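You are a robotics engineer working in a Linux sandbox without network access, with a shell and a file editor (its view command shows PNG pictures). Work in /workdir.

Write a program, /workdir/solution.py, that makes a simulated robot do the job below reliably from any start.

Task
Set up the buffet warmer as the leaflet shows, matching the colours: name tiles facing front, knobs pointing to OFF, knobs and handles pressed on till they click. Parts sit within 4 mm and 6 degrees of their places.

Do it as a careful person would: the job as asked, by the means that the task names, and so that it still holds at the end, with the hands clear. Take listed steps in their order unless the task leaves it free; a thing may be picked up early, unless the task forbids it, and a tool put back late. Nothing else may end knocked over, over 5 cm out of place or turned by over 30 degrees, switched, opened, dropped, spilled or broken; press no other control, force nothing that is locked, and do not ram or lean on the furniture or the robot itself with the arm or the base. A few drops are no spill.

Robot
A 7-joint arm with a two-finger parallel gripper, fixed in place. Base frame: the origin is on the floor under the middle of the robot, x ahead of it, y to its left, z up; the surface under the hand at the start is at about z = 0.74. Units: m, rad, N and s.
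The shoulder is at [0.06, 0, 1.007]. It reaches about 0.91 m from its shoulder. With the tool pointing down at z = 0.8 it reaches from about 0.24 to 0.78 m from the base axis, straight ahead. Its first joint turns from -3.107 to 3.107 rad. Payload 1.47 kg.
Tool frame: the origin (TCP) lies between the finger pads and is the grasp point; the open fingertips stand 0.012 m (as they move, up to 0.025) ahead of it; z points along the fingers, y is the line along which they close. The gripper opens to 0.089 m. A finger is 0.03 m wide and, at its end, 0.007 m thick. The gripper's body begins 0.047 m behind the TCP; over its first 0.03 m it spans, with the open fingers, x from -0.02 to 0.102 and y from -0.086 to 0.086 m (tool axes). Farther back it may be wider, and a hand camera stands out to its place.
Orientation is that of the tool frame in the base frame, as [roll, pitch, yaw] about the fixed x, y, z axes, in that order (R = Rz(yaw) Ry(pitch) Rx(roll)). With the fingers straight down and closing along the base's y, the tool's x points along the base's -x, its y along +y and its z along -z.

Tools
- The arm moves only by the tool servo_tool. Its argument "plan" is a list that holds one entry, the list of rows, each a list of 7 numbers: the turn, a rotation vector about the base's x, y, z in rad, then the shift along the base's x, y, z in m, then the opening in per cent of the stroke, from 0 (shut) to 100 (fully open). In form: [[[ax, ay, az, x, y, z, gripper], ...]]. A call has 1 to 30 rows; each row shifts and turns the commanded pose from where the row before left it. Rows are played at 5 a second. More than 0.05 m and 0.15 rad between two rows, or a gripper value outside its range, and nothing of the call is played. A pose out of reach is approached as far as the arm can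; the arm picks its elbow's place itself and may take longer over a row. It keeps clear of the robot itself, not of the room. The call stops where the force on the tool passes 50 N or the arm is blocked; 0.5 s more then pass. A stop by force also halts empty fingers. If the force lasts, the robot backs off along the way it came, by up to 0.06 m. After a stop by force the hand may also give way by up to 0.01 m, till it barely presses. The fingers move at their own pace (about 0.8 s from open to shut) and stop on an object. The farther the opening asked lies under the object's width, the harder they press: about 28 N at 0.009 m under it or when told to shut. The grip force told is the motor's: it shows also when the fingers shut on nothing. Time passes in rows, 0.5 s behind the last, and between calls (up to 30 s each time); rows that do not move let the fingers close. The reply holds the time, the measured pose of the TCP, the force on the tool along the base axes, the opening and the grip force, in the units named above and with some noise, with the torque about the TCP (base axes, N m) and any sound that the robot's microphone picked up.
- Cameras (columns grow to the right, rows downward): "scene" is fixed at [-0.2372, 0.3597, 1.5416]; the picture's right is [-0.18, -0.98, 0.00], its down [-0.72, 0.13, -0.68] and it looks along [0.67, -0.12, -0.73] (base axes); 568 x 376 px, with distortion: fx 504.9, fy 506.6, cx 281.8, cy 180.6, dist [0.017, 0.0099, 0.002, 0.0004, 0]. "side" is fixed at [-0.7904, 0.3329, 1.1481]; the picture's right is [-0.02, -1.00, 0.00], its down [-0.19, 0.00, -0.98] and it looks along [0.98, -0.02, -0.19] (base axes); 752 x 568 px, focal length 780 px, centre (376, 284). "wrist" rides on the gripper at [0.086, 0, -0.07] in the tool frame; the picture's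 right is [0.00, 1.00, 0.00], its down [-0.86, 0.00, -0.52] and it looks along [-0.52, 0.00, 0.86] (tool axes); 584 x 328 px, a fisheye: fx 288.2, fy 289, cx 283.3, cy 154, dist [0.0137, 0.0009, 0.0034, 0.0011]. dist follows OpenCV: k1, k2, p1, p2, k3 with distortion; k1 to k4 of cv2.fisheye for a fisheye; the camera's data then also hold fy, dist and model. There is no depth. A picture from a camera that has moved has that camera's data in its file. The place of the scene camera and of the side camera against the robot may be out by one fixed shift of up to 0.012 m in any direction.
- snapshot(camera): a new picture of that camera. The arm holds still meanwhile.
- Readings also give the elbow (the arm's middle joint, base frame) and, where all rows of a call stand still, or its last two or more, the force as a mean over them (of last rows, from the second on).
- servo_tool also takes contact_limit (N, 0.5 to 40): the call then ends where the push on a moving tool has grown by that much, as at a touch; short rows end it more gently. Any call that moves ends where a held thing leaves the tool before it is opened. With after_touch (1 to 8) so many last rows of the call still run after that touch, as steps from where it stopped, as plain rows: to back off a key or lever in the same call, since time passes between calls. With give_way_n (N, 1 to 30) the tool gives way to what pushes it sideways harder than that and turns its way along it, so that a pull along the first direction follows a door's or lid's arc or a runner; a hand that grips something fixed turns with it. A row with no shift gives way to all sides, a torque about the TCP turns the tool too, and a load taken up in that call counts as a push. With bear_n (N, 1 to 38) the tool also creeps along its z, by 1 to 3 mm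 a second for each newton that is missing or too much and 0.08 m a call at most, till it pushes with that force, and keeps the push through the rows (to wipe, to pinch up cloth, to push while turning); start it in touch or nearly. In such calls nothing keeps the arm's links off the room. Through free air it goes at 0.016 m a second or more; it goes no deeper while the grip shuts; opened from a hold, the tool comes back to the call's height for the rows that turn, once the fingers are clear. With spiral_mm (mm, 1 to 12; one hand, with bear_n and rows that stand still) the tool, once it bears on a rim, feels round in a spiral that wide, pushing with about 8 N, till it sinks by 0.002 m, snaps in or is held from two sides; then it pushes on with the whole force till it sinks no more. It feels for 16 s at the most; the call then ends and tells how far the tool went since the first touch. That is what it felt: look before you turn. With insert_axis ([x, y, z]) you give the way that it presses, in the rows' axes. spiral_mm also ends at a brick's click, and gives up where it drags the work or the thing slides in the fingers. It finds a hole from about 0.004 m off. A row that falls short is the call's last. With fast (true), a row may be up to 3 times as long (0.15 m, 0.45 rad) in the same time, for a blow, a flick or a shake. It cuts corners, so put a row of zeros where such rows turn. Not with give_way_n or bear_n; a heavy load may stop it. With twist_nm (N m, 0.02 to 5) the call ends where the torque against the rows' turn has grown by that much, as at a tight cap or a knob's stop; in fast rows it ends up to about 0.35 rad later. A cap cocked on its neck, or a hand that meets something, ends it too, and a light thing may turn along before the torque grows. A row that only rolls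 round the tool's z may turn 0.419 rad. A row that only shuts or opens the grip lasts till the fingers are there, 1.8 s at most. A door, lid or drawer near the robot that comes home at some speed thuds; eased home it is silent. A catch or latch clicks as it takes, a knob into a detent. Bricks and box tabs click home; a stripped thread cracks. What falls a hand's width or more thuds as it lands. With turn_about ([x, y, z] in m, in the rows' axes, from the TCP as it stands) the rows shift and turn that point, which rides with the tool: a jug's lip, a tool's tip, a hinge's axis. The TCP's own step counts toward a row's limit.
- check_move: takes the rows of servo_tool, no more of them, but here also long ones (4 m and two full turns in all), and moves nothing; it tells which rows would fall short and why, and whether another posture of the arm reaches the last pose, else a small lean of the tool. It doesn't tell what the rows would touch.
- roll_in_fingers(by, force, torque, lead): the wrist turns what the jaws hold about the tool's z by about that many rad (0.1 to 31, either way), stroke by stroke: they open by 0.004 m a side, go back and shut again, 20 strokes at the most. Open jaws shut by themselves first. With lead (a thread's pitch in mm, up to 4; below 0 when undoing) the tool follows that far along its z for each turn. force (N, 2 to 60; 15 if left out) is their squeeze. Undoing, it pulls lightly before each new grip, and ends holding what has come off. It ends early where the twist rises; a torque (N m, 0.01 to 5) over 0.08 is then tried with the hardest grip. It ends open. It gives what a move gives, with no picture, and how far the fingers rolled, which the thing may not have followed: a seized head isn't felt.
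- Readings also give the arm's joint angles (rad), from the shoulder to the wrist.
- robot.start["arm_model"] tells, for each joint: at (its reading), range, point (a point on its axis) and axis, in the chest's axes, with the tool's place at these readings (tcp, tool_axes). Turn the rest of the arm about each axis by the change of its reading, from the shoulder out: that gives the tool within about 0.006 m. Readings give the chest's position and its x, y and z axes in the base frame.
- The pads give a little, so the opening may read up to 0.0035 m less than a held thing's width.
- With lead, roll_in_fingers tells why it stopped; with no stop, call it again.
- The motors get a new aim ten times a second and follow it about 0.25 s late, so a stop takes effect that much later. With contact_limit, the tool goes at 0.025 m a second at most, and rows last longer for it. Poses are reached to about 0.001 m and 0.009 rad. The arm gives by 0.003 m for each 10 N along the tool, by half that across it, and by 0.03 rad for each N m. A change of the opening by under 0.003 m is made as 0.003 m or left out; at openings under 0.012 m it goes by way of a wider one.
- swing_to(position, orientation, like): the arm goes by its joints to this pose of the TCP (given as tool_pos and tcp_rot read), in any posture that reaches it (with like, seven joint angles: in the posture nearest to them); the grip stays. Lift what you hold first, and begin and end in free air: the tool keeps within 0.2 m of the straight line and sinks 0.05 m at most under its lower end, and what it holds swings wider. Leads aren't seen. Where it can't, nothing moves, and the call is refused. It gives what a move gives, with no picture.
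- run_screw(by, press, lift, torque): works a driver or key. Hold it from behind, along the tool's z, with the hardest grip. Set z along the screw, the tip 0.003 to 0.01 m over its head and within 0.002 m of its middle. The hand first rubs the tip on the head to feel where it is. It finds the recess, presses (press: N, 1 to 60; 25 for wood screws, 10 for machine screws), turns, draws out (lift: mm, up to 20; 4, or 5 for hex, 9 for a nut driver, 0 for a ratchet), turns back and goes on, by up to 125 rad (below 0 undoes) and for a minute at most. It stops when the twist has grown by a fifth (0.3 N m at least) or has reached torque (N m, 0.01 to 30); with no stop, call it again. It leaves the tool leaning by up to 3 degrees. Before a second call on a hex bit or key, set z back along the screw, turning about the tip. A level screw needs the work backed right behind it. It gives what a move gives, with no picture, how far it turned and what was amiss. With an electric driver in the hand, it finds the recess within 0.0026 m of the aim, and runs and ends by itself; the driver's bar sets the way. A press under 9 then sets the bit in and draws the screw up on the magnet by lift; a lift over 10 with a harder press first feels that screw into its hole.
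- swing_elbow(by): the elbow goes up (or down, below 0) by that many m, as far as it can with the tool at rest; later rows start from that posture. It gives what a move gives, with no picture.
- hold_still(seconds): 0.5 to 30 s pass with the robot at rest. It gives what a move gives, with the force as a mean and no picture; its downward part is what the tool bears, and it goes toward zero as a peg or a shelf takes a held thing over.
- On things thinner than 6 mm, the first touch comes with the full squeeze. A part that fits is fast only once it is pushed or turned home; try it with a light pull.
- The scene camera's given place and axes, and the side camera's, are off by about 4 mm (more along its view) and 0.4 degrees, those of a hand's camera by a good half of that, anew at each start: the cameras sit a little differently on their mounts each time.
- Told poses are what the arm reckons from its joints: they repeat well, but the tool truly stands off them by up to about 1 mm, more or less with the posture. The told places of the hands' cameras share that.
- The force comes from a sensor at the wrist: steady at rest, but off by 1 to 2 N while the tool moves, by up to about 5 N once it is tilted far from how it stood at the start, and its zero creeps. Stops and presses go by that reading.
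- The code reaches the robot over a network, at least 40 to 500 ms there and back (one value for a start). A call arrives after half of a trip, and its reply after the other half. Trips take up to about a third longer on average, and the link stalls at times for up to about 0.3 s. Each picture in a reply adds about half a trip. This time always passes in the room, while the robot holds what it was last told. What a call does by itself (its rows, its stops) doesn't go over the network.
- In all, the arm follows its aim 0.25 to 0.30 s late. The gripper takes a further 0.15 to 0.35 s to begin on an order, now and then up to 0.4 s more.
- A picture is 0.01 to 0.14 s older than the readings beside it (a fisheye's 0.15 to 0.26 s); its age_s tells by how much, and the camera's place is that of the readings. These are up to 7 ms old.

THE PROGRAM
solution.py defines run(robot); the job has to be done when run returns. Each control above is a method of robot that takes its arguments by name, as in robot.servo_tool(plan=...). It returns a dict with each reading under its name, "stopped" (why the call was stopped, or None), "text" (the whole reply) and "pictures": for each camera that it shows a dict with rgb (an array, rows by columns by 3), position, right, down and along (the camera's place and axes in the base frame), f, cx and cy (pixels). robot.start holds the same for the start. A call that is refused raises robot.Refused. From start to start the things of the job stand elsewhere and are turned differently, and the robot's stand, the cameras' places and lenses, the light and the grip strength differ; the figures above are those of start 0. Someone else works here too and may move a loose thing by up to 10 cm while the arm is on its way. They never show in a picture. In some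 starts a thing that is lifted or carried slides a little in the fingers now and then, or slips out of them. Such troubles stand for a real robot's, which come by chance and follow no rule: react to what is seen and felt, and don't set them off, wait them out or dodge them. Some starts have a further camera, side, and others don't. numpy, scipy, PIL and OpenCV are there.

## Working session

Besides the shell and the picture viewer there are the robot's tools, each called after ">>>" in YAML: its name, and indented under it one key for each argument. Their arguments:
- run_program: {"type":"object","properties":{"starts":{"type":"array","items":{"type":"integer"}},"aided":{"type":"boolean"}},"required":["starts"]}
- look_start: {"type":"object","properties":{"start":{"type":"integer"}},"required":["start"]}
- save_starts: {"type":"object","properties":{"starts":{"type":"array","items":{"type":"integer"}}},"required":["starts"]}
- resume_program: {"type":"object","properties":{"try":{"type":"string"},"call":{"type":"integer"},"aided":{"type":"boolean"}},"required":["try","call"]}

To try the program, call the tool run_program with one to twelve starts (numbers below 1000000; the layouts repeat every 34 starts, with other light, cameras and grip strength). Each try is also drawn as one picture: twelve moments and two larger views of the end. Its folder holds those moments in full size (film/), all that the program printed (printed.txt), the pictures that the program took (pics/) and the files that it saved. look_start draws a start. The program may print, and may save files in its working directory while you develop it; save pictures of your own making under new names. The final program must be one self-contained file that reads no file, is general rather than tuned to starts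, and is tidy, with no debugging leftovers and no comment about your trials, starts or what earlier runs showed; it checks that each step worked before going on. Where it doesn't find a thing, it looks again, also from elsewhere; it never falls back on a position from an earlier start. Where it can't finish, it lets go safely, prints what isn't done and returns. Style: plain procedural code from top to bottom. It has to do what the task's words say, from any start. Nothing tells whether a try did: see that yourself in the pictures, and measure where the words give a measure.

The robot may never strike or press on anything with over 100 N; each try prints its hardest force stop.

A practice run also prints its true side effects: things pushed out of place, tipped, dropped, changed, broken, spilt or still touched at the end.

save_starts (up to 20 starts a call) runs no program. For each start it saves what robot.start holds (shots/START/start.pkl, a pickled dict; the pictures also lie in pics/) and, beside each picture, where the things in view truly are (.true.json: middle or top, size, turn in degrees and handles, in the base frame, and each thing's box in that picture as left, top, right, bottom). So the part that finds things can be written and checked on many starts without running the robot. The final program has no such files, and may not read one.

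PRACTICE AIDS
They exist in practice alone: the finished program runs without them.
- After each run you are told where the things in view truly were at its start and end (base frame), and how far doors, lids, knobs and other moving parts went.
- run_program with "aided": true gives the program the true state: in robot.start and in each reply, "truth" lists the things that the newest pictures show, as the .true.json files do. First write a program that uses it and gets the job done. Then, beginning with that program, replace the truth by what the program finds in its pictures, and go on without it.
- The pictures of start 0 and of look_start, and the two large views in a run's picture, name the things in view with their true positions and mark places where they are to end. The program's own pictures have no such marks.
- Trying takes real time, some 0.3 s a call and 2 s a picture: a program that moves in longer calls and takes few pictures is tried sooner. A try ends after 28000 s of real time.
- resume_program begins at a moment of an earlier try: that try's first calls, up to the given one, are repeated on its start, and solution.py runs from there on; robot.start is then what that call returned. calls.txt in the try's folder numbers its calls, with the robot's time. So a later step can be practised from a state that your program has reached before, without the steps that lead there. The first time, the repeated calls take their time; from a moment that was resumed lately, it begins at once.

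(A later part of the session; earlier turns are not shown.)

```bash
cd /workdir && cat src/g_plan.py src/h_work.py
```

```text
# ---------------------------------------------------------------- choosing a grip

def grip(point, closing, tilts, depth, width, lean=0, cost=0, loose=0):
    """Ways to hold a part: aiming at a point of it, closing along some headings, with the hand tilted by some angles.

    The fingers' lowest corner is `depth` past the point, and the pads are `lean` off the upright. In mm and degrees.
    `loose` is how far the part may roll between the pads.
    """
    aim = pose(np.array(point) / 1000, np.radians(closing[0]) * UP) @ pose(turn=(0, np.radians(lean), 0))
    poses = [aim @ spin(np.radians(way - closing[0] - 90)) @ pose(turn=(0, np.pi + tilt, 0))
             @ pose((0, 0, (depth - 15.5 * abs(np.sin(tilt))) / np.cos(tilt) / 1000 - fingertip(width / 1000)))
             for way in closing for tilt in np.radians(tilts)]
    return [SimpleNamespace(tool=tool, width=width / 1000, cost=cost + 2 * (1 + tool[2, 2]), loose=np.radians(loose))
            for tool in poses]


def pinch(point, closing, width, reach):
    """Ways to hold a part from all sides, closing along some directions in it.

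    The fingertips go `reach` past the point: so far across the part, and so far along it. In mm.
    """
    holds = []
    for axis in np.array(closing, float):
        along = UP if abs(axis[2]) < 0.5 else np.array([1.0, 0, 0])
        plane = np.column_stack([np.cross(along, axis), along])
        for angle, hand in np.ndindex(36, 2):
            way = np.round([np.sin(angle * np.pi / 18), np.cos(angle * np.pi / 18)], 9)
            tip = (point + plane @ (np.sign(way) * (reach - 15.5 * abs(way[::-1])))) / 1000
            at_tip = frame(tip, plane @ way, np.cross(axis, plane @ way) * (1 - 2 * hand))
            tool = at_tip @ pose((0, 0, -fingertip(width / 1000)))
            holds.append(SimpleNamespace(tool=tool, width=width / 1000, cost=0, loose=0))
    return holds


AROUND = range(0, 360, 15)
GRIPS = {
    "handle": [hold for x in (0, -15, 15)
               for hold in grip((x, 0, 40), (90, 270), range(-50, 51, 10), 19.5, 17.5, cost=abs(x) / 10)]
              + grip((0, 0, 40), (90, 270), range(-30, 31, 15), 19.5, 23.3, lean=30, cost=2, loose=3)
              + grip((0, 0, 40), (90, 270), range(-30, 31, 10), 13, 24, lean=50, cost=2, loose=3),
    "knob": grip((0, 0, 23), AROUND, range(-30, 31, 10), 19, 30) + grip((0, 0, 23), AROUND, (-15, 0, 15), 16, 30, cost=1),
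    "crock": grip((43.6, 0, 70), (0, 180), range(-45, 46, 15), 15, 7, lean=4),
    "lid": grip((0, 0, 45), (0,), range(-50, 51, 10), 23, 29),
    "tile": [hold for x in (0, -10, 10) for depth in (15, 8)
             for hold in grip((x, 0, 37), (90, 270), range(-40, 41, 10), depth, 6, cost=abs(x) / 25 + (15 - depth) / 8)]
            + grip((0, 0, 42), (0, 180), range(-50, 51, 10), 21, 44, cost=2),
    "spoon": grip((0, 0, 104), (0, 180), range(-60, 61, 10), 22, 34),
}
# Further grips, for a part that does not stand upright.
X, Y, Z = np.eye(3)
PINCHES = {"handle": pinch((0, 0, 40), [Z], 16, (6.5, 15.5)) + pinch((0, 0, 40), [Y], 17.5, (15.5, 6.5)),
           "knob": pinch((0, 0, 10), [X], 30, (13.5, 8.5)),
           "tile": pinch((0, 0, 22), [X, Z], 44, (2, 14)) + pinch((0, 0, 22), [Y], 6, (6, 6)),
           "spoon": pinch((0, 0, 62), [X], 12, (2.3, 12)) + pinch((0, 0, 104), [X], 34, (2.5, 22))
                    + pinch((0, 0, 62), [Y], 6, (5, 12)),
           "crock": [], "lid": []}
# Tilts in degrees: those at which a part lies or settles on its side, and those from which it settles on its foot.
LYING = {"handle": (90,), "knob": (90, 110), "crock": (), "lid": (), "tile": (90, -90), "spoon": (90, -90)}
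UPRIGHT = {"handle": (), "knob": (0, 30), "crock": (0, 25), "lid": (0, 25), "tile": (0,), "spoon": ()}
# The turns that leave a part the same, and how far it is lifted to come free of its seat.
SAME = {"handle": (0, 180), "knob": (0,), "crock": AROUND, "lid": AROUND, "tile": (0,), "spoon": (0,)}
LIFTS = {"handle": 0.022, "knob": 0.024, "crock": 0.062, "lid": 0.026, "tile": 0.026, "spoon": 0.05}
BACK_OFF = pose((0, 0, -0.07))
PLAY_TO_TAKE, PLAY_TO_LET_GO, HOVER = 0.012, 0.0055, 0.015


def same_poses(kind, where):
    """The poses in which a part looks the same. A knob's pointer counts only while it is on top."""
    return [where @ spin(turn) for turn in np.radians(AROUND if kind == "knob" and where[2, 2] < 0.5 else SAME[kind])]


def station(place, hold, q, lift, room, hand):
    """Poses of part and tool, with the postures back along the fingers and above; None if a way to them is not clear."""
    goal = place @ hold.tool
    ways = follow(q, goal @ BACK_OFF), follow(q, shifted(goal, lift * UP))
    if any(way is None or clearance(way, room, hand, trust=2.5) < 0.001 for way in ways):
        return None
    return SimpleNamespace(part=place, tool=goal, back=ways[0][-1], above=ways[1][-1])


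def plan_stops(part, grips, stops):
    """The grip that serves best at all stops, and a station for each; None if there is no such grip.

    A stop is a choice of poses for the part, the play that the fingers need, and a height that must be free above.
    The cost comes from the arm's strain and from the room around the hand.
    """
    grips = [hold for hold in grips if all(any(T[2] @ hold.tool[:, 2] < -0.4 for T in places) for places, _, _ in stops)]
    if not grips:
        return None
    room, weighed = obstacles(part), set()
    goals = [np.array([[T @ hold.tool for T in places] for hold in grips]) for places, _, _ in stops]
    q, costs = [np.zeros((*each.shape[:2], 7)) for each in goals], [np.full(each.shape[:2], np.inf) for each in goals]
    for n, each in enumerate(goals):
        from_above = each[..., 2, 2] < -0.4
        q[n][from_above], costs[n][from_above] = postures(each[from_above])
    while True:
        total = sum(each.min(1) for each in costs) + [hold.cost for hold in grips]
        best = total.argmin()
        if not np.isfinite(total[best]):
            return None
        picks = [(n, best, each[best].argmin()) for n, each in enumerate(costs)]
        hands = [hand_points(grips[best].width + slack) for _, slack, _ in stops]
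        if not weighed.issuperset(picks):
            for n, _, k in set(picks) - weighed:
                free = clearance(q[n][best, k], room, hands[n], trust=2.5)
                costs[n][best, k] += 4 * ramp(free, 0.016, 0) ** 2 if free > 0.001 else np.inf
            weighed.update(picks)
            continue
        stations = [station(stops[n][0][k], grips[best], q[n][best, k], stops[n][2], room, hands[n]) for n, _, k in picks]
        if all(stations):
            return SimpleNamespace(part=part, grip=grips[best], stations=stations, cost=total[best])
        for n, _, k in picks:
            costs[n][best, k] += 0 if stations[n] else np.inf


def plan_move(part, grips, targets, start=None):
    """How best to take a part where it is (or at another start) and to set it down at one of the targets, or None."""
    starts, lift = same_poses(part.kind, part.pose if start is None else start), LIFTS[part.kind]
    return plan_stops(part, grips, [(starts, PLAY_TO_TAKE, lift), (targets, PLAY_TO_LET_GO, lift + HOVER)])


def plan_direct(part, targets, start=None):
    """How to bring a part to the targets in one move, or None. What is pressed on needs one of its usual grips."""
    plan = plan_move(part, GRIPS[part.kind], targets, start)
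    return plan if plan or part.kind in CLICKING else plan_move(part, PINCHES[part.kind], targets, start)


def free_spots(part):
    """The three places on the table that have the most room around them and are in easy reach."""
    spots = carry(S.table_top.pose, box_points((0, -0.01, 0), (0.53, 0.14, 0), 0.02))
    merit = (np.minimum(distances(spots, obstacles(part, S.table_top)).min(0), 0.12)
             - 0.2 * abs(np.linalg.norm(spots[:, :2], axis=1) - 0.5))
    for _ in range(3):
        spot = spots[merit.argmax()]
        merit[np.linalg.norm(spots - spot, axis=1) < 0.1] = -1
        yield spot


def placings(part, spot, turns):
    """Poses in which a part, turned in one of some ways and then about the upright, touches the table at a spot."""
    poses = []
    for turned, angle in product(turns, np.radians(range(0, 360, 45))):
        points = carry(turned, part_points(part.kind))
        foot = np.r_[(points.min(0) + points.max(0))[:2] / 2, points[:, 2].min()]
        poses.append(pose(spot, angle * UP) @ shifted(turned, -foot))
    return poses


def tilted(angles):
    return [pose(turn=angle * X) for angle in np.radians(angles)]


def ready_poses(part, spot, targets):
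    """Poses from which a part can go to the targets: upright at a spot, in a rack, or with its bar over a well.

    Over a well a finger gets under the bar of a lying handle, for a slanting grip in which it can be turned upright.
    """
    poses = placings(part, spot, tilted(UPRIGHT[part.kind]))
    poses += [rack.pose @ spin(turn) for rack in parts_of(part.kind + " rack", None) for turn in (0, np.pi)]
    if part.kind == "handle":
        poses += [S.warmer.pose @ pose((x, 0, 0.076), np.radians(turn) * UP) @ pose((0, 0.055, 0)) @ ON_SIDE
                  for x, turn in ((0, 270), (-0.125, 270), (0, 90), (0.125, 90))]
    return [where for where in poses if part.kind not in LONG or plan_move(part, GRIPS[part.kind], targets, where)]


def plan_stopover(part, targets):
    """A move that brings a part nearer to a pose from which it can go to the targets, or None.

    If it cannot go to a ready pose, it is laid down so that it can next, or else moved into the open as it lies.
    """
    grips, choices = PINCHES[part.kind] + GRIPS[part.kind] * (part.kind != "knob"), []
    for spot in free_spots(part):
        choices.append((spot, ready_poses(part, spot, targets)))
        if plan := plan_move(part, grips, choices[-1][1]):
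            return plan
    for spot, ready in choices:
        halfway = placings(part, spot, [T for T in tilted(LYING[part.kind]) if T[2, :3] @ part.pose[2, :3] > -0.5])
        while plan := plan_move(part, grips, halfway):
            laid = plan.stations[1].part
            if part.kind == "knob" or plan_direct(part, targets, laid) or plan_move(part, grips, ready, laid):
                return plan
            halfway = [where for where in halfway if where is not laid]
    spots = [spot for spot, _ in choices if np.linalg.norm((spot - middle(part))[:2]) > 0.04]
    return plan_move(part, grips, placings(part, spots[0], [part.pose]))


# ---------------------------------------------------------------- taking

def settle(goal):
    """Go to a pose close by, and take out what is left of the way after that."""
    for _ in range(2):
        step, turn = difference(S.tool, goal)
        if np.linalg.norm(step) > 0.0004 or np.linalg.norm(turn) > 0.004:
            arrived(glide(goal, pace=0.015, rest=1))


def shows(part, view):
    """How well a picture bears out both the ends and the sides of a part. A spoon's thin ends hardly show from above."""
    along = unit(part.pose[:3, 0] * [1, 1, 0])
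    ends, sides = borne_out(part, view, (along, -along, np.cross(UP, along), np.cross(along, UP))).reshape(2, 2).mean(1)
    return (ends + sides) / 2 if part.kind == "spoon" else min(ends, sides)


def measure(part, views):
    """Correct the pose of a part at rest by some pictures, the last of which must show it there."""
    shifts = (0, -0.004, 0.004, -0.01, 0.01, -0.016, 0.016) if part.kind == "handle" else (0,)
    starts = [part.pose @ pose((shift, 0, 0)) for shift in shifts]
    best_fit(part, views, starts, (0.004, 0.004, 0, 0, 0, 0.15 * (part.kind in LONG)), (12, 6, 3, 2))
    if shows(part, views[-1]) < 0.15:
        lose(part, "it is not where it was")


def examine(part):
    """Measure a part from close by. Returns the picture."""
    view = look(middle(part), 0.18, lean=0.6 * (part.kind in LONG and part.pose[2, 2] > 0.9), part=part)
    measure(part, [view])
    if part.kind == "knob" and part.pose[2, 2] > 0.5 and not read_pointer(part, [view]):
        part.fallen = True
        lose(part, "its pointer does not show")
    return view


def withdraw():
    """Open the fingers a little and draw them back."""
    if S.held is not None:
        S.held.pose, S.held = S.tool @ S.in_hand, None
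    set_gap(max(S.gap, S.grip.width + PLAY_TO_LET_GO))
    arrived(glide(S.tool @ BACK_OFF, pace=0.015, rest=1))


def is_rack(kind, where):
    return any(np.linalg.norm(rack.pose[:3, 3] - where[:3, 3]) < 0.005 for rack in parts_of(kind + " rack", None))


def take(plan, view):
    """Grip a part that was examined in a picture, and lift it. Returns False, with the hand open, if it is fast."""
    part, start, S.grip = plan.part, plan.stations[0], plan.grip
    hold, planned = np.linalg.inv(part.pose) @ start.tool, part.pose
    set_gap(S.grip.width + PLAY_TO_TAKE)
    travel(start.tool @ BACK_OFF, start.back)
    measure(part, [view, snapshot()])
    if np.linalg.norm(difference(planned, part.pose)[0]) > 0.005:
        raise Failed("it has moved")
    settle(part.pose @ hold @ pose((0, 0, -0.045)))
    if not glide(part.pose @ hold, contact_limit=6)["stopped"]:
        settle(part.pose @ hold)
    if np.linalg.norm(difference(S.tool, part.pose @ hold)[0]) < 0.003:
        set_gap(0)
    if S.opening > 0 or abs(S.gap - S.grip.width) > 0.004:
        withdraw()
        lose(part, "the fingers did not get hold of it")
    S.held, S.taken_from, S.gripped_gap = part, part.pose, S.gap
    S.in_hand = S.as_gripped = np.linalg.inv(S.grip.tool)
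    if part.racked and not is_rack(part.kind, part.pose):
        S.things.append(new_thing(part.kind + " rack", part.pose))
    part.racked = False
    stages = (shifted(S.tool, 0.005 * UP), 0.001), (shifted(S.tool, LIFTS[part.kind] * UP), 0.005)
    stopped = any(glide(goal, pace, contact_limit=9)["stopped"] for goal, pace in stages)
    check_grip()
    if stopped:
        withdraw()
    return not stopped


# ---------------------------------------------------------------- setting down

# For each part: how far under the rim of its seat it sits, its play there, and the turn that its lead-in allows.
FITS = {"handle": (0.0105, 0.0015, 0.02), "knob": (0.0113, 0.0013, 0), "crock": (0.051, 0.003, 0),
        "lid": (0.0055, 0.0025, 0), "tile": (0.0113, 0.002, 0.05), "spoon": (0.035, 0.002, 0.13)}
GIVE = 0.00015  # how far the arm gives sideways for each newton
# Where to feel for a seat, in steps of the play: at its middle, on its rim, then all around.
TAPS = [(0, 0), (0, 2.6)] + [(radius * np.cos(angle), radius * np.sin(angle))
                             for radius, count in ((1, 6), (1.9, 12), (2.8, 16))
                             for angle in np.arange(count) * 2 * np.pi / count]
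NUDGES = [(0, 0, 0), (0, 0, 1), (0, 0, -1), (0.5, 0, 0), (-0.5, 0, 0), (0, 0.5, 0), (0, -0.5, 0)]


def measure_in_hand(view):
    """Find out how the held part lies between the fingers now: it may have slid down, or turned."""
    part, slides, supports = S.held, np.arange(-0.002, 0.028, 0.001), []
    ahead = 0.75 if part.kind == "tile" else 0.5  # the fingers' edges pass for the back edge of a tile
    for slide in slides:
        part.pose = shifted(S.tool @ S.as_gripped, -slide * UP)
        support = borne_out(part, view, (S.tool[:3, 2], -S.tool[:3, 2])) @ (ahead, 1 - ahead)
        supports.append(support - 2 * abs(slide) - 0.05 * (abs(slide) > 0.0015))
    part.pose = shifted(S.tool @ S.as_gripped, -max(slides[np.argmax(supports)], 0) * UP)
    along = np.cross(S.tool[:3, 1], UP)
    pads = frame(carry(S.tool, np.array([0, 0, fingertip(S.gap) - 0.01])), np.cross(along, S.tool[:3, 1]), along)
    fit(part, [view], (0.001, 0, 0.001, S.grip.loose, 0.02, 0), (4, 3, 2), pads)
    S.in_hand = np.linalg.inv(S.tool) @ part.pose


def carry_over(targets):
    """Carry the held part to above one of some poses and measure it there. Returns that pose and the picture."""
    lift = LIFTS[S.held.kind] + HOVER
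    hold = SimpleNamespace(tool=np.linalg.inv(S.as_gripped), width=S.grip.width, cost=0)
    plan = plan_stops(S.held, [hold], [(targets, PLAY_TO_LET_GO, lift)])
    if plan is None:
        raise Failed("the hand has no room at its place")
    travel(shifted(plan.stations[0].tool, lift * UP), plan.stations[0].above)
    view = snapshot()
    measure_in_hand(view)
    return plan.stations[0].part, view


def touch_down(tool):
    """Bring the tool over a pose and lower it gently till the held part rests on something."""
    settle(shifted(tool, (S.tool[2, 3] - tool[2, 3]) * UP))
    height = np.inf
    while S.tool[2, 3] < height - 0.0007:
        height = S.tool[2, 3]
        glide(shifted(S.tool, (tool[2, 3] - 0.03 - height) * UP), pace=0.001, contact_limit=2.5)
    check_grip()


def tries_at(goal):
    """The tool poses that bring the held part to a pose. Narrowed jaws tell of a twist, but not which way it goes."""
    twist = np.arccos(min(S.gap / S.gripped_gap, 1)) * (S.held.kind == "spoon")
    return [goal @ spin(turn) @ np.linalg.inv(S.in_hand) for turn in ((twist, -twist, 0) if twist > 0.14 else (0,))]


def lower_into(seat):
    """Lower the held part into a seat, feeling around for it where it lands on the rim, and finely in its lead-in.

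    A part that has slid in the fingers touches early. So it counts as in only when it is well under the least
    height that the rim can have, or under a height at which it has touched before.
    A lid's seat is too shallow to be felt, and wide enough to be hit at once.
    """
    depth, slack, turn = FITS[S.held.kind]
    level, across = (seat @ np.linalg.inv(S.as_gripped))[2, 3], frame((0, 0, 0), UP, np.cross(S.tool[:3, 1], UP))
    room, hand = obstacles(), hand_points(S.grip.width)
    taps, pending, touches, rim, deepest = list(TAPS), [], [], depth, np.inf
    while len(touches) < 60 and (pending or taps):
        pending = pending or tries_at(shifted(seat, carry(across, slack * np.array([*taps.pop(0), 0]))))
        tool = pending.pop(0)
        way = follow(S.joints, shifted(tool, depth * UP))
        if touches and (way is None or clearance(way[-1], room, hand) < 0.001):
            continue
        touch_down(tool)
        height = S.tool[2, 3] - level
        if height < rim - depth / 2 or S.held.kind == "lid":
            return
        rim = max(rim, height)
        touches.append((height, S.tool @ S.in_hand))
        lowest, spot = min(touches, key=lambda touch: touch[0])
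        if lowest < min(rim - 0.001, deepest - 0.0005):
            deepest, spot[2, 3] = lowest, seat[2, 3]
            pending = [spot @ pose((slack * x, slack * y, 0), turn * twist * UP) @ np.linalg.inv(S.in_hand)
                       for x, y, twist in NUDGES if turn or not twist]
        clear = rim if len(touches) > 1 else max(rim, min(height, 0.026) + depth)
        arrived(glide(shifted(S.tool, (clear + 0.004 - height) * UP), rest=1))
    raise Failed("it does not go into its seat")


def press(forces):
    """Press down ever harder till there is a click or the fingers slide, easing off any sideways push."""
    start, zero, ease = S.tool[2, 3], S.force, np.zeros(6)
    for force in forces:
        play([ease / 2] * 2 + [np.zeros(6)] * 4, bear_n=force, insert_axis=[0, 0, -1])
        if S.clicked or S.tool[2, 3] < start - 0.005:
            break
        ease[3:5] = GIVE * (S.force - zero)[:2]
    if force > 5:
        play([np.zeros(6)] * 4, bear_n=2, insert_axis=[0, 0, -1])


def press_on_top(part):
    """Press a part home with the shut fingers."""
    set_gap(0)
    start, top = S.tool, part.pose[:3, 3] + 2 * (middle(part) - part.pose[:3, 3])
    edge = carry(S.tool, np.r_[np.clip(-10 * S.tool[2, :2], -1, 1) * (0.015, 0.007), fingertip(0)])
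    settle(shifted(start, top - edge + 0.02 * UP))
    glide(shifted(start, top - edge - 0.005 * UP), pace=0.002, contact_limit=3)
    press((10, 16, 22, 28, 36))
    arrived(glide(shifted(S.tool, 0.02 * UP)))
    arrived(glide(start, rest=1))


def as_seen(seat, view):
    """Where a seat on the warmer is by a picture from close by, as far as that picture can be trusted."""
    known = S.warmer.pose
    support = fit(S.warmer, [view], (0.0015, 0.0015, 0.0005, 0, 0, 0.003), (6, 3, 2))
    seen = between(known, S.warmer.pose, ramp(support, 0.5, 0.75))
    S.warmer.pose = between(known, seen, 0.3)
    return seen @ np.linalg.inv(known) @ seat


def is_at(part, seat):
    """Whether a part is in a seat, straight and all the way down."""
    if part.kind in LONG:
        straight = np.linalg.norm(difference(seat, part.pose)[1]) < np.radians(5)
    else:
        straight = seat[:3, 2] @ part.pose[:3, 2] > np.cos(np.radians(2.5))
    return straight and np.linalg.norm(middle(part) - middle(new_thing(part.kind, seat))) < 0.0034


def check_seat(part, seat, views):
    """Make sure that a part sits right in a seat: by some pictures or, in doubt, by a look from all sides."""
    leans = [(0, 0, 0)] + [lean * way for lean in (-0.11, 0.11, -0.24, 0.24) for way in (X, Y) if part.kind in LONG]
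    support = best_fit(part, views, [seat @ pose(turn=lean) for lean in leans],
                       (0.002, 0.002, 0.002, 0.04, 0.04, 0.06 * (part.kind in LONG)), (8, 4, 2), seat)
    part.fallen |= support < 0.33 or not is_at(part, seat)
    if part.fallen and not locate(part):
        lose(part, "it is not in its place")
    if not is_at(part, seat):
        raise Failed("it does not sit right")
    part.fallen = False


def turn_to_off(knob, seat):
    """Read the pointer of the knob that was just let go of, and turn the knob on its shaft till it points to OFF."""
    view = snapshot()
    for _ in range(4):
        knob.pose = seat
        fit(knob, [view], (0.002, 0.002, 0, 0, 0, 0), (6, 3, 2))
        wanted = knob.pose
        if not read_pointer(knob, [view]):
            view = look(middle(knob), 0.18, part=knob)
            continue
        if np.linalg.norm(difference(wanted, knob.pose)[1]) < np.radians(2.5):
            return
        plan = plan_stops(knob, GRIPS["knob"], [([knob.pose], PLAY_TO_LET_GO, 0), ([wanted], PLAY_TO_LET_GO, 0)])
        if plan is None:
            break
        S.grip = plan.grip
        travel(plan.stations[0].tool @ BACK_OFF, plan.stations[0].back)
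        if not glide(plan.stations[0].tool, contact_limit=6)["stopped"]:
            set_gap(0)
            turn = difference(knob.pose, wanted)[1]
            count = int(np.linalg.norm(turn) / 0.02) + 1
            play([np.r_[turn / count, 0, 0, 0]] * count + [np.zeros(6)] * 2,
                 turn_about=(middle(knob) - S.tool[:3, 3]).tolist())
        withdraw()
        view = snapshot()
    raise Failed("it does not point to OFF")


def put(place):
    """Set the held part into its place on the warmer and check that it sits there."""
    part = S.held
    seat = as_seen(*carry_over(same_poses(part.kind, S.warmer.pose @ place)))
    S.clicked = False
    lower_into(seat)
    press((8, 13, 17, 21, 25) if part.kind in CLICKING else (5,))
    withdraw()
    part.pose = seat
    if part.kind in CLICKING and not S.clicked:
        press_on_top(part)
        if not S.clicked:
            raise Failed("it does not click")
    if part.kind not in CLICKING:
        check_seat(part, seat, [snapshot()])


def set_down(spots):
    """Set the held part down in one of some poses: in a rack or on a level surface."""
    part, (spot, _) = S.held, carry_over(spots)
    if is_rack(part.kind, spot):
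        lower_into(spot)
    else:
        touch_down(spot @ np.linalg.inv(S.in_hand))
    withdraw()
    part.pose = spot
    if part.fallen and not locate(part):
        lose(part, "it is not where it was set down")


def put_back():
    set_down(same_poses(S.held.kind, S.taken_from))


def put_down_here():
    S.held.fallen = True
    glide(shifted(S.tool, (TABLE_HEIGHT - S.tool[2, 3]) * UP), pace=0.005, contact_limit=4)
    withdraw()


def let_go():
    """Put down what the hand holds: back where it was taken or, failing that, on whatever is under it."""
    for put_down in (put_back, put_down_here):
        try:
            if S.held is not None:
                put_down()
        except (Failed, S.robot.Refused) as why:
            print(f"putting down: {why}")


def turn_over(part, view, targets):
    """Take a part that no grip can bring to its targets, and set it down in a better pose."""
    plan = plan_stopover(part, targets)
    if plan is None:
        part.fallen = True
        lose(part, "no grip reaches both it and its place")
    try:
        if not take(plan, view):
            raise Failed("it does not come free")
        set_down([plan.stations[1].part])
    except Failed:
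        let_go()
        raise


# ---------------------------------------------------------------- the job

SEATS = {"knob": (30, -95, 32), "crock": (0, 0, 25), "lid": (0, 0, 95.5), "tile": (-27, -95, 32), "spoon": (0, 74, 40)}


def steps(order):
    """The kind, colour and place (in the warmer's frame) of each part, in the leaflet's order."""
    jobs = [("handle", None, pose((x, 0, 0.076), (0, 0, np.pi / 2))) for x in (-0.2, 0.2)]
    for kind, seat in SEATS.items():
        jobs += [(kind, colour if kind in ("crock", "tile", "spoon") else None, pose(np.add(seat, (x, 0, 0)) / 1000))
                 for x, colour in zip(WELLS, order)]
    return jobs


def loose_parts(kind, colour):
    return [part for part in parts_of(kind, colour) if part.place is None]


def is_near(part, target):
    return np.linalg.norm(part.pose[:3, 3] - target[:3, 3]) < 0.02


def effort(part, targets):
    """A part that is at the targets comes first, then one that is in the way or on its side, then the easiest to bring."""
    if is_near(part, targets[0]):
        return -2
    plan = plan_direct(part, targets)
    if (part.fallen or part.pose[2, 2] < 0.5) and (plan or plan_stopover(part, targets)):
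        return -1
    return plan.cost if plan else np.inf


def fetch(kind, colour, place):
    """Pick up a part for a place, and return it. One that proves to be in that place already stays where it is."""
    seat = S.warmer.pose @ place
    targets, loose = same_poses(kind, seat), loose_parts(kind, colour)
    part = min(loose, key=lambda part: effort(part, targets)) if len(loose) > 1 else loose[0]
    if kind not in CLICKING and is_at(part, seat):
        return part
    for _ in range(5):
        view = examine(part)
        plan, there = plan_direct(part, targets), is_near(part, seat)
        if plan is None:
            turn_over(part, view, targets)
        elif take(plan, view) or (there and kind in CLICKING):
            return part
        else:
            raise Failed("it does not come free")
    raise Failed("it cannot be turned upright")


def do_step(kind, colour, place):
    """Bring a part to its place, starting over after a mishap."""
    carried = 0
    for _ in range(7):
        try:
            if carried and S.lost is None:
                check_warmer()
            if S.held is not None and carried > 1:
                S.grip.cost += 1
                let_go()
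            if S.lost is not None:
                search(S.lost)
            if not loose_parts(kind, colour):
                search(new_thing(kind, S.table_top.pose, colour))
            part, carried = (S.held, carried + 1) if S.held else (fetch(kind, colour, place), 1)
            if S.held is not None:
                put(place)
            if kind == "knob":
                turn_to_off(part, S.warmer.pose @ place)
            part.place = place
            return
        except Failed as why:
            print(f"{name(kind, colour)}: {why}")
    raise Failed(f"{name(kind, colour)} cannot be put in its place")


def filled(place):
    return any(part.place is place for part in S.things)


def inspect():
    """Look over the lids, tiles and spoons on the warmer; those that do not sit right count as loose again."""
    from_front = [((x, -0.09, 0.07), 0.21, 0.9, np.pi) for x in (-0.11, 0.06)]
    from_above = [((x, 0.02, 0.08), 0.27, 0.2, 0) for x in (0.1, -0.1)]
    views = [look(carry(S.warmer.pose, np.array(spot)), *how, way=S.warmer.pose[:3, 1])
             for spot, *how in from_front + from_above]
    for part in [part for part in S.things if part.place is not None and part.kind in ("lid", "tile", "spoon")]:
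        try:
            check_seat(part, S.warmer.pose @ part.place, views)
        except Failed as why:
            print(f"{name(part.kind, part.colour)}: {why}")
            part.place = None


def run(robot):
    jobs, views = steps(COLOURS), begin(robot)
    home = S.tool, S.joints
    try:
        learn_parts(learn_scene(views))
        jobs[:2] = sorted(jobs[:2], key=lambda job: np.linalg.norm((S.warmer.pose @ job[2])[:2, 3]))  # the nearer end first
        for _ in range(3):
            for kind, colour, place in jobs:
                if not filled(place):
                    do_step(kind, colour, place)
            inspect()
            if all(filled(place) for _, _, place in jobs):
                break
    except (Failed, robot.Refused) as why:
        print(f"stopped: {why}")
        let_go()
    with suppress(Failed, robot.Refused):
        travel(*home)
    missing = [name(kind, colour) for kind, colour, place in jobs if not filled(place)]
    print("not done: " + ", ".join(missing) if missing else "the warmer is set up")
```

```bash
cd /workdir && for s in 31 62; do echo == $s; grep -n -i "spoon" runs/032_start$s/log.txt | head -40 | cut -c1-220; done
```

```text
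== 31
337:    v135 fit spoon 0.90 d [ 0.9 -0.1  0. ] t [0.  0.  1.5] [ 209.6 -256.8   12.2] r[ 0.   0.  -0.5]
339:t1584 TAKE spoon yellow cost 2.0 w34 grip z [-0.   0.5 -0.9] x [-0.   0.9  0.5] at [ 209.6 -256.8   12.2] r[ 0.   0.  -0.5] [ 0.  -0.2 -0.   2.5  0.7  0.5 -1.3]
340:    v136 fit spoon 0.80 d [0. 0. 0.] t [0.  0.  0.3] [ 209.6 -256.8   12.2] r[ 0.   0.  -0.2]
343:    v137 fit spoon 0.63 d [1.1 0.  0.6] t [-0.   0.6  0. ] in hand
349:    t1632 NEWPOS yellow buffet spoon [541. 550. 844.] tilt 0 yaw -45.0 tool [538.3 547.  890.9] was []
350:    v142 FREE spoon 29 0.33 [-119.    75.9   39. ] r[ 0.8 -8.4 -1.2]
351:t1656 v142 LOCATE spoon yellow True [-118.9   75.9   38.5] r[ 0.9 -8.6 -1.4] tilt 9
353:    v138 SITS spoon yellow False 0.39 [-8.8  1.  -1.4] [ 0.9 -8.6 -1.4]
355:the yellow spoon: it does not sit right
358:    v145 fit spoon 0.21 d [ 3.2 -1.7  0. ] t [-0.   0.  -0.9] [-115.4   75.1   38.5] r[ 0.8 -8.6 -2.3]
360:t1673 TAKE spoon yellow cost 0.3 w34 grip z [-0.   0.5 -0.9] x [-0.   0.9  0.5] at [-115.4   75.1   38.5] r[ 0.8 -8.6 -2.3] [ 1.1  0.5 -0.2  1.7 -0.3  0.5  0.4]
361:    v146 fit spoon 0.20 d [0.7 0.4 0. ] t [-0.  -0.   5.2] [-114.7   75.6   38.5] r[ 1.2 -8.5  2.9]
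364:    v147 fit spoon 0.13 d [-0.  -0.   0.2] t [-0.  -0.1  0. ] in hand
428:the yellow spoon: it does not go into its seat
430:    v150 fit spoon 0.00 d [0. 0. 0.] t [0. 0. 0.] in hand
494:the yellow spoon: it does not go into its seat
496:    v153 fit spoon 0.06 d [-0. -0.  0.] t [-0. -0.  0.] in hand
500:    t2677 NEWPOS yellow buffet spoon [532. 548. 878.] tilt 15 yaw -133.0 tool [532.6 550.1 946.8] was [array([541., 550., 844.])]
501:    t2679 NEWPOS yellow buffet spoon [486. 610. 743.] tilt 89 yaw 54.0 tool [ 501.8  529.4 1006.8] was [array([541., 550., 844.])]
503:    v157 FREE spoon 131 0.63 [-143.4   88.7    0.1] r[-62.8 -74.4  77.4]
504:    v157 fit spoon 0.63 d [-0.2 -0.1  1.1] t [0.6 1.5 0. ] [-143.6   88.7    1.1] r[ 71.2 -59.1 -64.4] [62.9 63.7]
505:t2696 v157 LOCATE spoon yellow True [-143.4   88.7    5.8] r[ 73.5 -62.2 -62.2] tilt 90
507:    v158 fit spoon 0.85 d [-0.1 -0.2  0. ] t [ 0.  0. -0.] [-143.5   88.4    5.8] r[ 73.5 -62.2 -62.2]
509:    STOPOVER spoon 5s None
510:the yellow spoon: no grip reaches both it and its place
511:t2704 v159 SEARCH spoon yellow fallen True [-143.5   88.4    5.8] r[ 73.5 -62.2 -62.2]
512:    v161 FREE spoon 110 0.69 [-144.    89.2   -0.1] r[-54.1 -78.6  69.1]; 79 0.62 [-144.2   89.2   -2.2] r[-66.5 -72.1  81.7]
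513:    v165 FREE spoon 180 0.75 [-143.4   88.4    3. ] r[-62.2 -76.1  75.1]; 179 0.74 [-143.4   88.5    2.4] r[ 72.4 -58.4 -66. ]
514:    v165 fit spoon 0.75 d [-0.  0.  0.] t [-1.2 -0.2  0. ] [-143.4   88.5    3.1] r[-63.2 -75.6  76. ] [75.3 73. ]
515:t2737 v165 LOCATE spoon yellow True [-143.4   88.4    4.3] r[-64.6 -76.1  76.1] tilt 90
517:    v166 fit spoon 0.85 d [-0.2  0.5  0. ] t [-0.   0.   0.3] [-143.5   89.     4.3] r[-64.5 -76.3  76.3]
519:    STOPOVER spoon 5s None
520:the yellow spoon: no grip reaches both it and its place
521:t2746 v167 SEARCH spoon yellow fallen True [-143.5   89.     4.3] r[-64.5 -76.3  76.3]
522:    v169 FREE spoon 128 0.66 [-144.    88.3    6.6] r[ 74.2 -60.5 -64.4]; 93 0.64 [-142.9   88.5    7. ] r[-66.9 -75.6  77.5]
523:    v173 FREE spoon 174 0.78 [-143.2   88.6    2.8] r[-63.6 -75.7  76.4]; 174 0.77 [-143.3   88.6    2. ] r[ 68.9 -61.  -61.8]
524:    v173 fit spoon 0.75 d [-0.   0.   0.9] t [-0.2  1.8  0. ] [-143.2   88.6    3.7] r[ 71.8 -60.2 -63.7] [75.4 78. ]
525:t2779 v173 LOCATE spoon yellow True [-143.1   88.6    6.9] r[ 73.5 -62.2 -62.2] tilt 90
527:    v174 fit spoon 0.84 d [-0.8  0.4  0. ] t [ 0.  0. -0.] [-144.    89.     6.9] r[ 73.5 -62.2 -62.2]
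529:    STOPOVER spoon 4s None
== 62
286:    v95 fit spoon 0.95 d [-0.2 -0.8  0. ] t [ 0.   0.  -1.1] [ 163.  -245.    11.9] r[ 0.   0.  -4.4]
288:t1257 TAKE spoon yellow cost 2.2 w34 grip z [-0.   0.5 -0.9] x [-0.   0.9  0.5] at [ 163.  -245.    11.9] r[ 0.   0.  -4.4] [ 0.  -0.3 -0.   2.6  0.7  0.5 -1.3]
289:    v96 fit spoon 0.82 d [0.  0.1 0. ] t [ 0.   0.  -0.1] [ 163.  -244.9   11.9] r[ 0.   0.  -4.4]
292:    v97 fit spoon 0.20 d [0.2 0.  0. ] t [ 0.   0.2 -0. ] in hand
298:    t1300 NEWPOS yellow buffet spoon [529. 490. 844.] tilt 0 yaw -43.0 tool [526.1 487.4 892. ] was []
299:    v102 FREE spoon 28 0.37 [-121.    75.8   39. ] r[ 1.1 -5.6 -1.6]; 24 0.26 [-116.9   73.3  159.6] r[171.2 -19.1 -36.3]
300:t1321 v102 LOCATE spoon yellow True [-121.1   75.8   39. ] r[ 1.  -4.9 -2.2] tilt 5
302:    v98 SITS spoon yellow False 0.41 [-4.9  0.5 -0.8] [ 1.  -4.9 -2.2]
304:the yellow spoon: it does not sit right
306:    v105 fit spoon 0.53 d [ 3.9 -0.5  0. ] t [-0.   0.   0.7] [-117.4   75.3   39. ] r[ 1.1 -4.9 -1.4]
308:t1337 TAKE spoon yellow cost 0.3 w34 grip z [-0.   0.5 -0.9] x [-0.   0.9  0.5] at [-117.4   75.3   39. ] r[ 1.1 -4.9 -1.4] [ 0.9  0.3 -0.1  2.  -0.2  0.4  0.2]
309:    v106 fit spoon 0.46 d [ 0. -0.  0.] t [ 0.  -0.  -0.2] [-117.4   75.3   39. ] r[ 1.1 -4.9 -1.6]
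312:    v107 fit spoon 0.14 d [ 0.2 -0.  -0.1] t [-0.   0.3  0. ] in hand
359:the yellow spoon: it does not go into its seat
361:    v110 fit spoon 0.12 d [-0.1 -0.   0. ] t [-0.  -0.1  0. ] in hand
425:the yellow spoon: it does not go into its seat
427:    v113 fit spoon 0.07 d [-0.   0.   0.1] t [-0.  -0.1  0. ] in hand
431:    t2124 NEWPOS yellow buffet spoon [543. 515. 852.] tilt 58 yaw -38.0 tool [524.  487.7 924.2] was [array([529., 490., 844.])]
432:    v117 FREE spoon 129 0.57 [-132.2   48.2   78.8] r[-59.3  -0.6  -1.5]; 107 0.54 [-132.5   49.3   78.8] r[  -8.   -81.9 -150.2]
433:    v117 fit spoon 0.57 d [ 0. -0. -0.] t [-0.   0.9  0.5] [-132.2   48.1   78.8] r[-59.3  -0.1  -0.6] [56.8 54.9]
434:t2142 v117 LOCATE spoon yellow True [-132.2   48.1   78.5] r[-59.3  -0.1  -0.6] tilt 59
436:    v118 fit spoon 0.78 d [-0.3 -1.   0. ] t [ 0.  -0.  -0.7] [-132.5   47.1   78.5] r[-59.3   0.3  -1.3]
438:    STOPOVER spoon 5s ('[-298.2 -216.6    3.4] r[-85.3 -33.8  33.8]', 'cost 2.7')
439:t2154 TAKE spoon yellow cost 2.7 w12 grip z [0. 1. 0.] x [0. 0. 1.] at [-132.5   47.1   78.5] r[-59.3   0.3  -1.3] [ 0.9  0.4 -0.   1.9 -0.   0.3  0. ]
440:    v119 fit spoon 0.77 d [ 0.1 -0.4  0. ] t [-0.  0.  0.] [-132.4   46.7   78.5] r[-59.3   0.3  -1.2]
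444:    v120 fit spoon 0.56 d [-0.2  0.   0. ] t [-0.   0.2 -0. ] in hand
448:    t2203 NEWPOS yellow buffet spoon [202. 462. 743.] tilt 89 yaw -1.0 tool [203.4 458.4 766.9] was []
449:    v124 FREE spoon 221 0.64 [-301.5 -215.9    1.9] r[-84.3 -32.9  32.8]; 193 0.59 [-301.3 -216.3    1. ] r[  38.   -98.6 -106.3]
450:    v124 fit spoon 0.64 d [-0.  0. -0.] t [-0.1  0.2 -0. ] [-301.5 -215.8    1.8] r[-84.4 -32.8  32.9] [64.  52.8]
451:t2225 v124 LOCATE spoon yellow True [-301.5 -215.9    3.4] r[-85.6 -32.9  32.9] tilt 90
453:    v125 fit spoon 0.57 d [ 1.3 -0.3  0. ] t [ 0.  -0.   1.3] [-300.2 -216.2    3.4] r[-85.3 -34.   34. ]
455:t2237 TAKE spoon yellow cost 5.4 w34 grip z [ 0.   0.9 -0.5] x [0.  0.5 0.9] at [-300.2 -216.2    3.4] r[-85.3 -34.   34. ] [ 1.4  0.9 -0.   1.  -0.1  1.7 -0.2]
456:    v126 fit spoon 0.63 d [-0.4 -2.3  0. ] t [-0.   0.  -2.2] [-300.6 -218.4    3.4] r[-85.7 -32.3  32.3]
459:    v127 fit spoon 0.22 d [-0.2  0.  -0.1] t [-0.   0.1 -0. ] in hand
523:the yellow spoon: it does not go into its seat
525:    v130 fit spoon 0.36 d [-0.6 -0.  -0.9] t [-0.  -0.3 -0. ] in hand
567:    t2979 NEWPOS yellow buffet spoon [503. 596. 743.] tilt 90 yaw 35.0 tool [514.2 487.8 921. ] was [array([529., 490., 844.]), array([543., 515., 852.])]
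569:    v135 FREE spoon 
570:t2999 v135 LOCATE spoon yellow False [-125.3   73.7   40. ] r[0. 0. 0.] tilt 0
572:    v131 SITS spoon yellow False 0.01 [ 0. -0.  0.] [ 0.  0. -0.]
```

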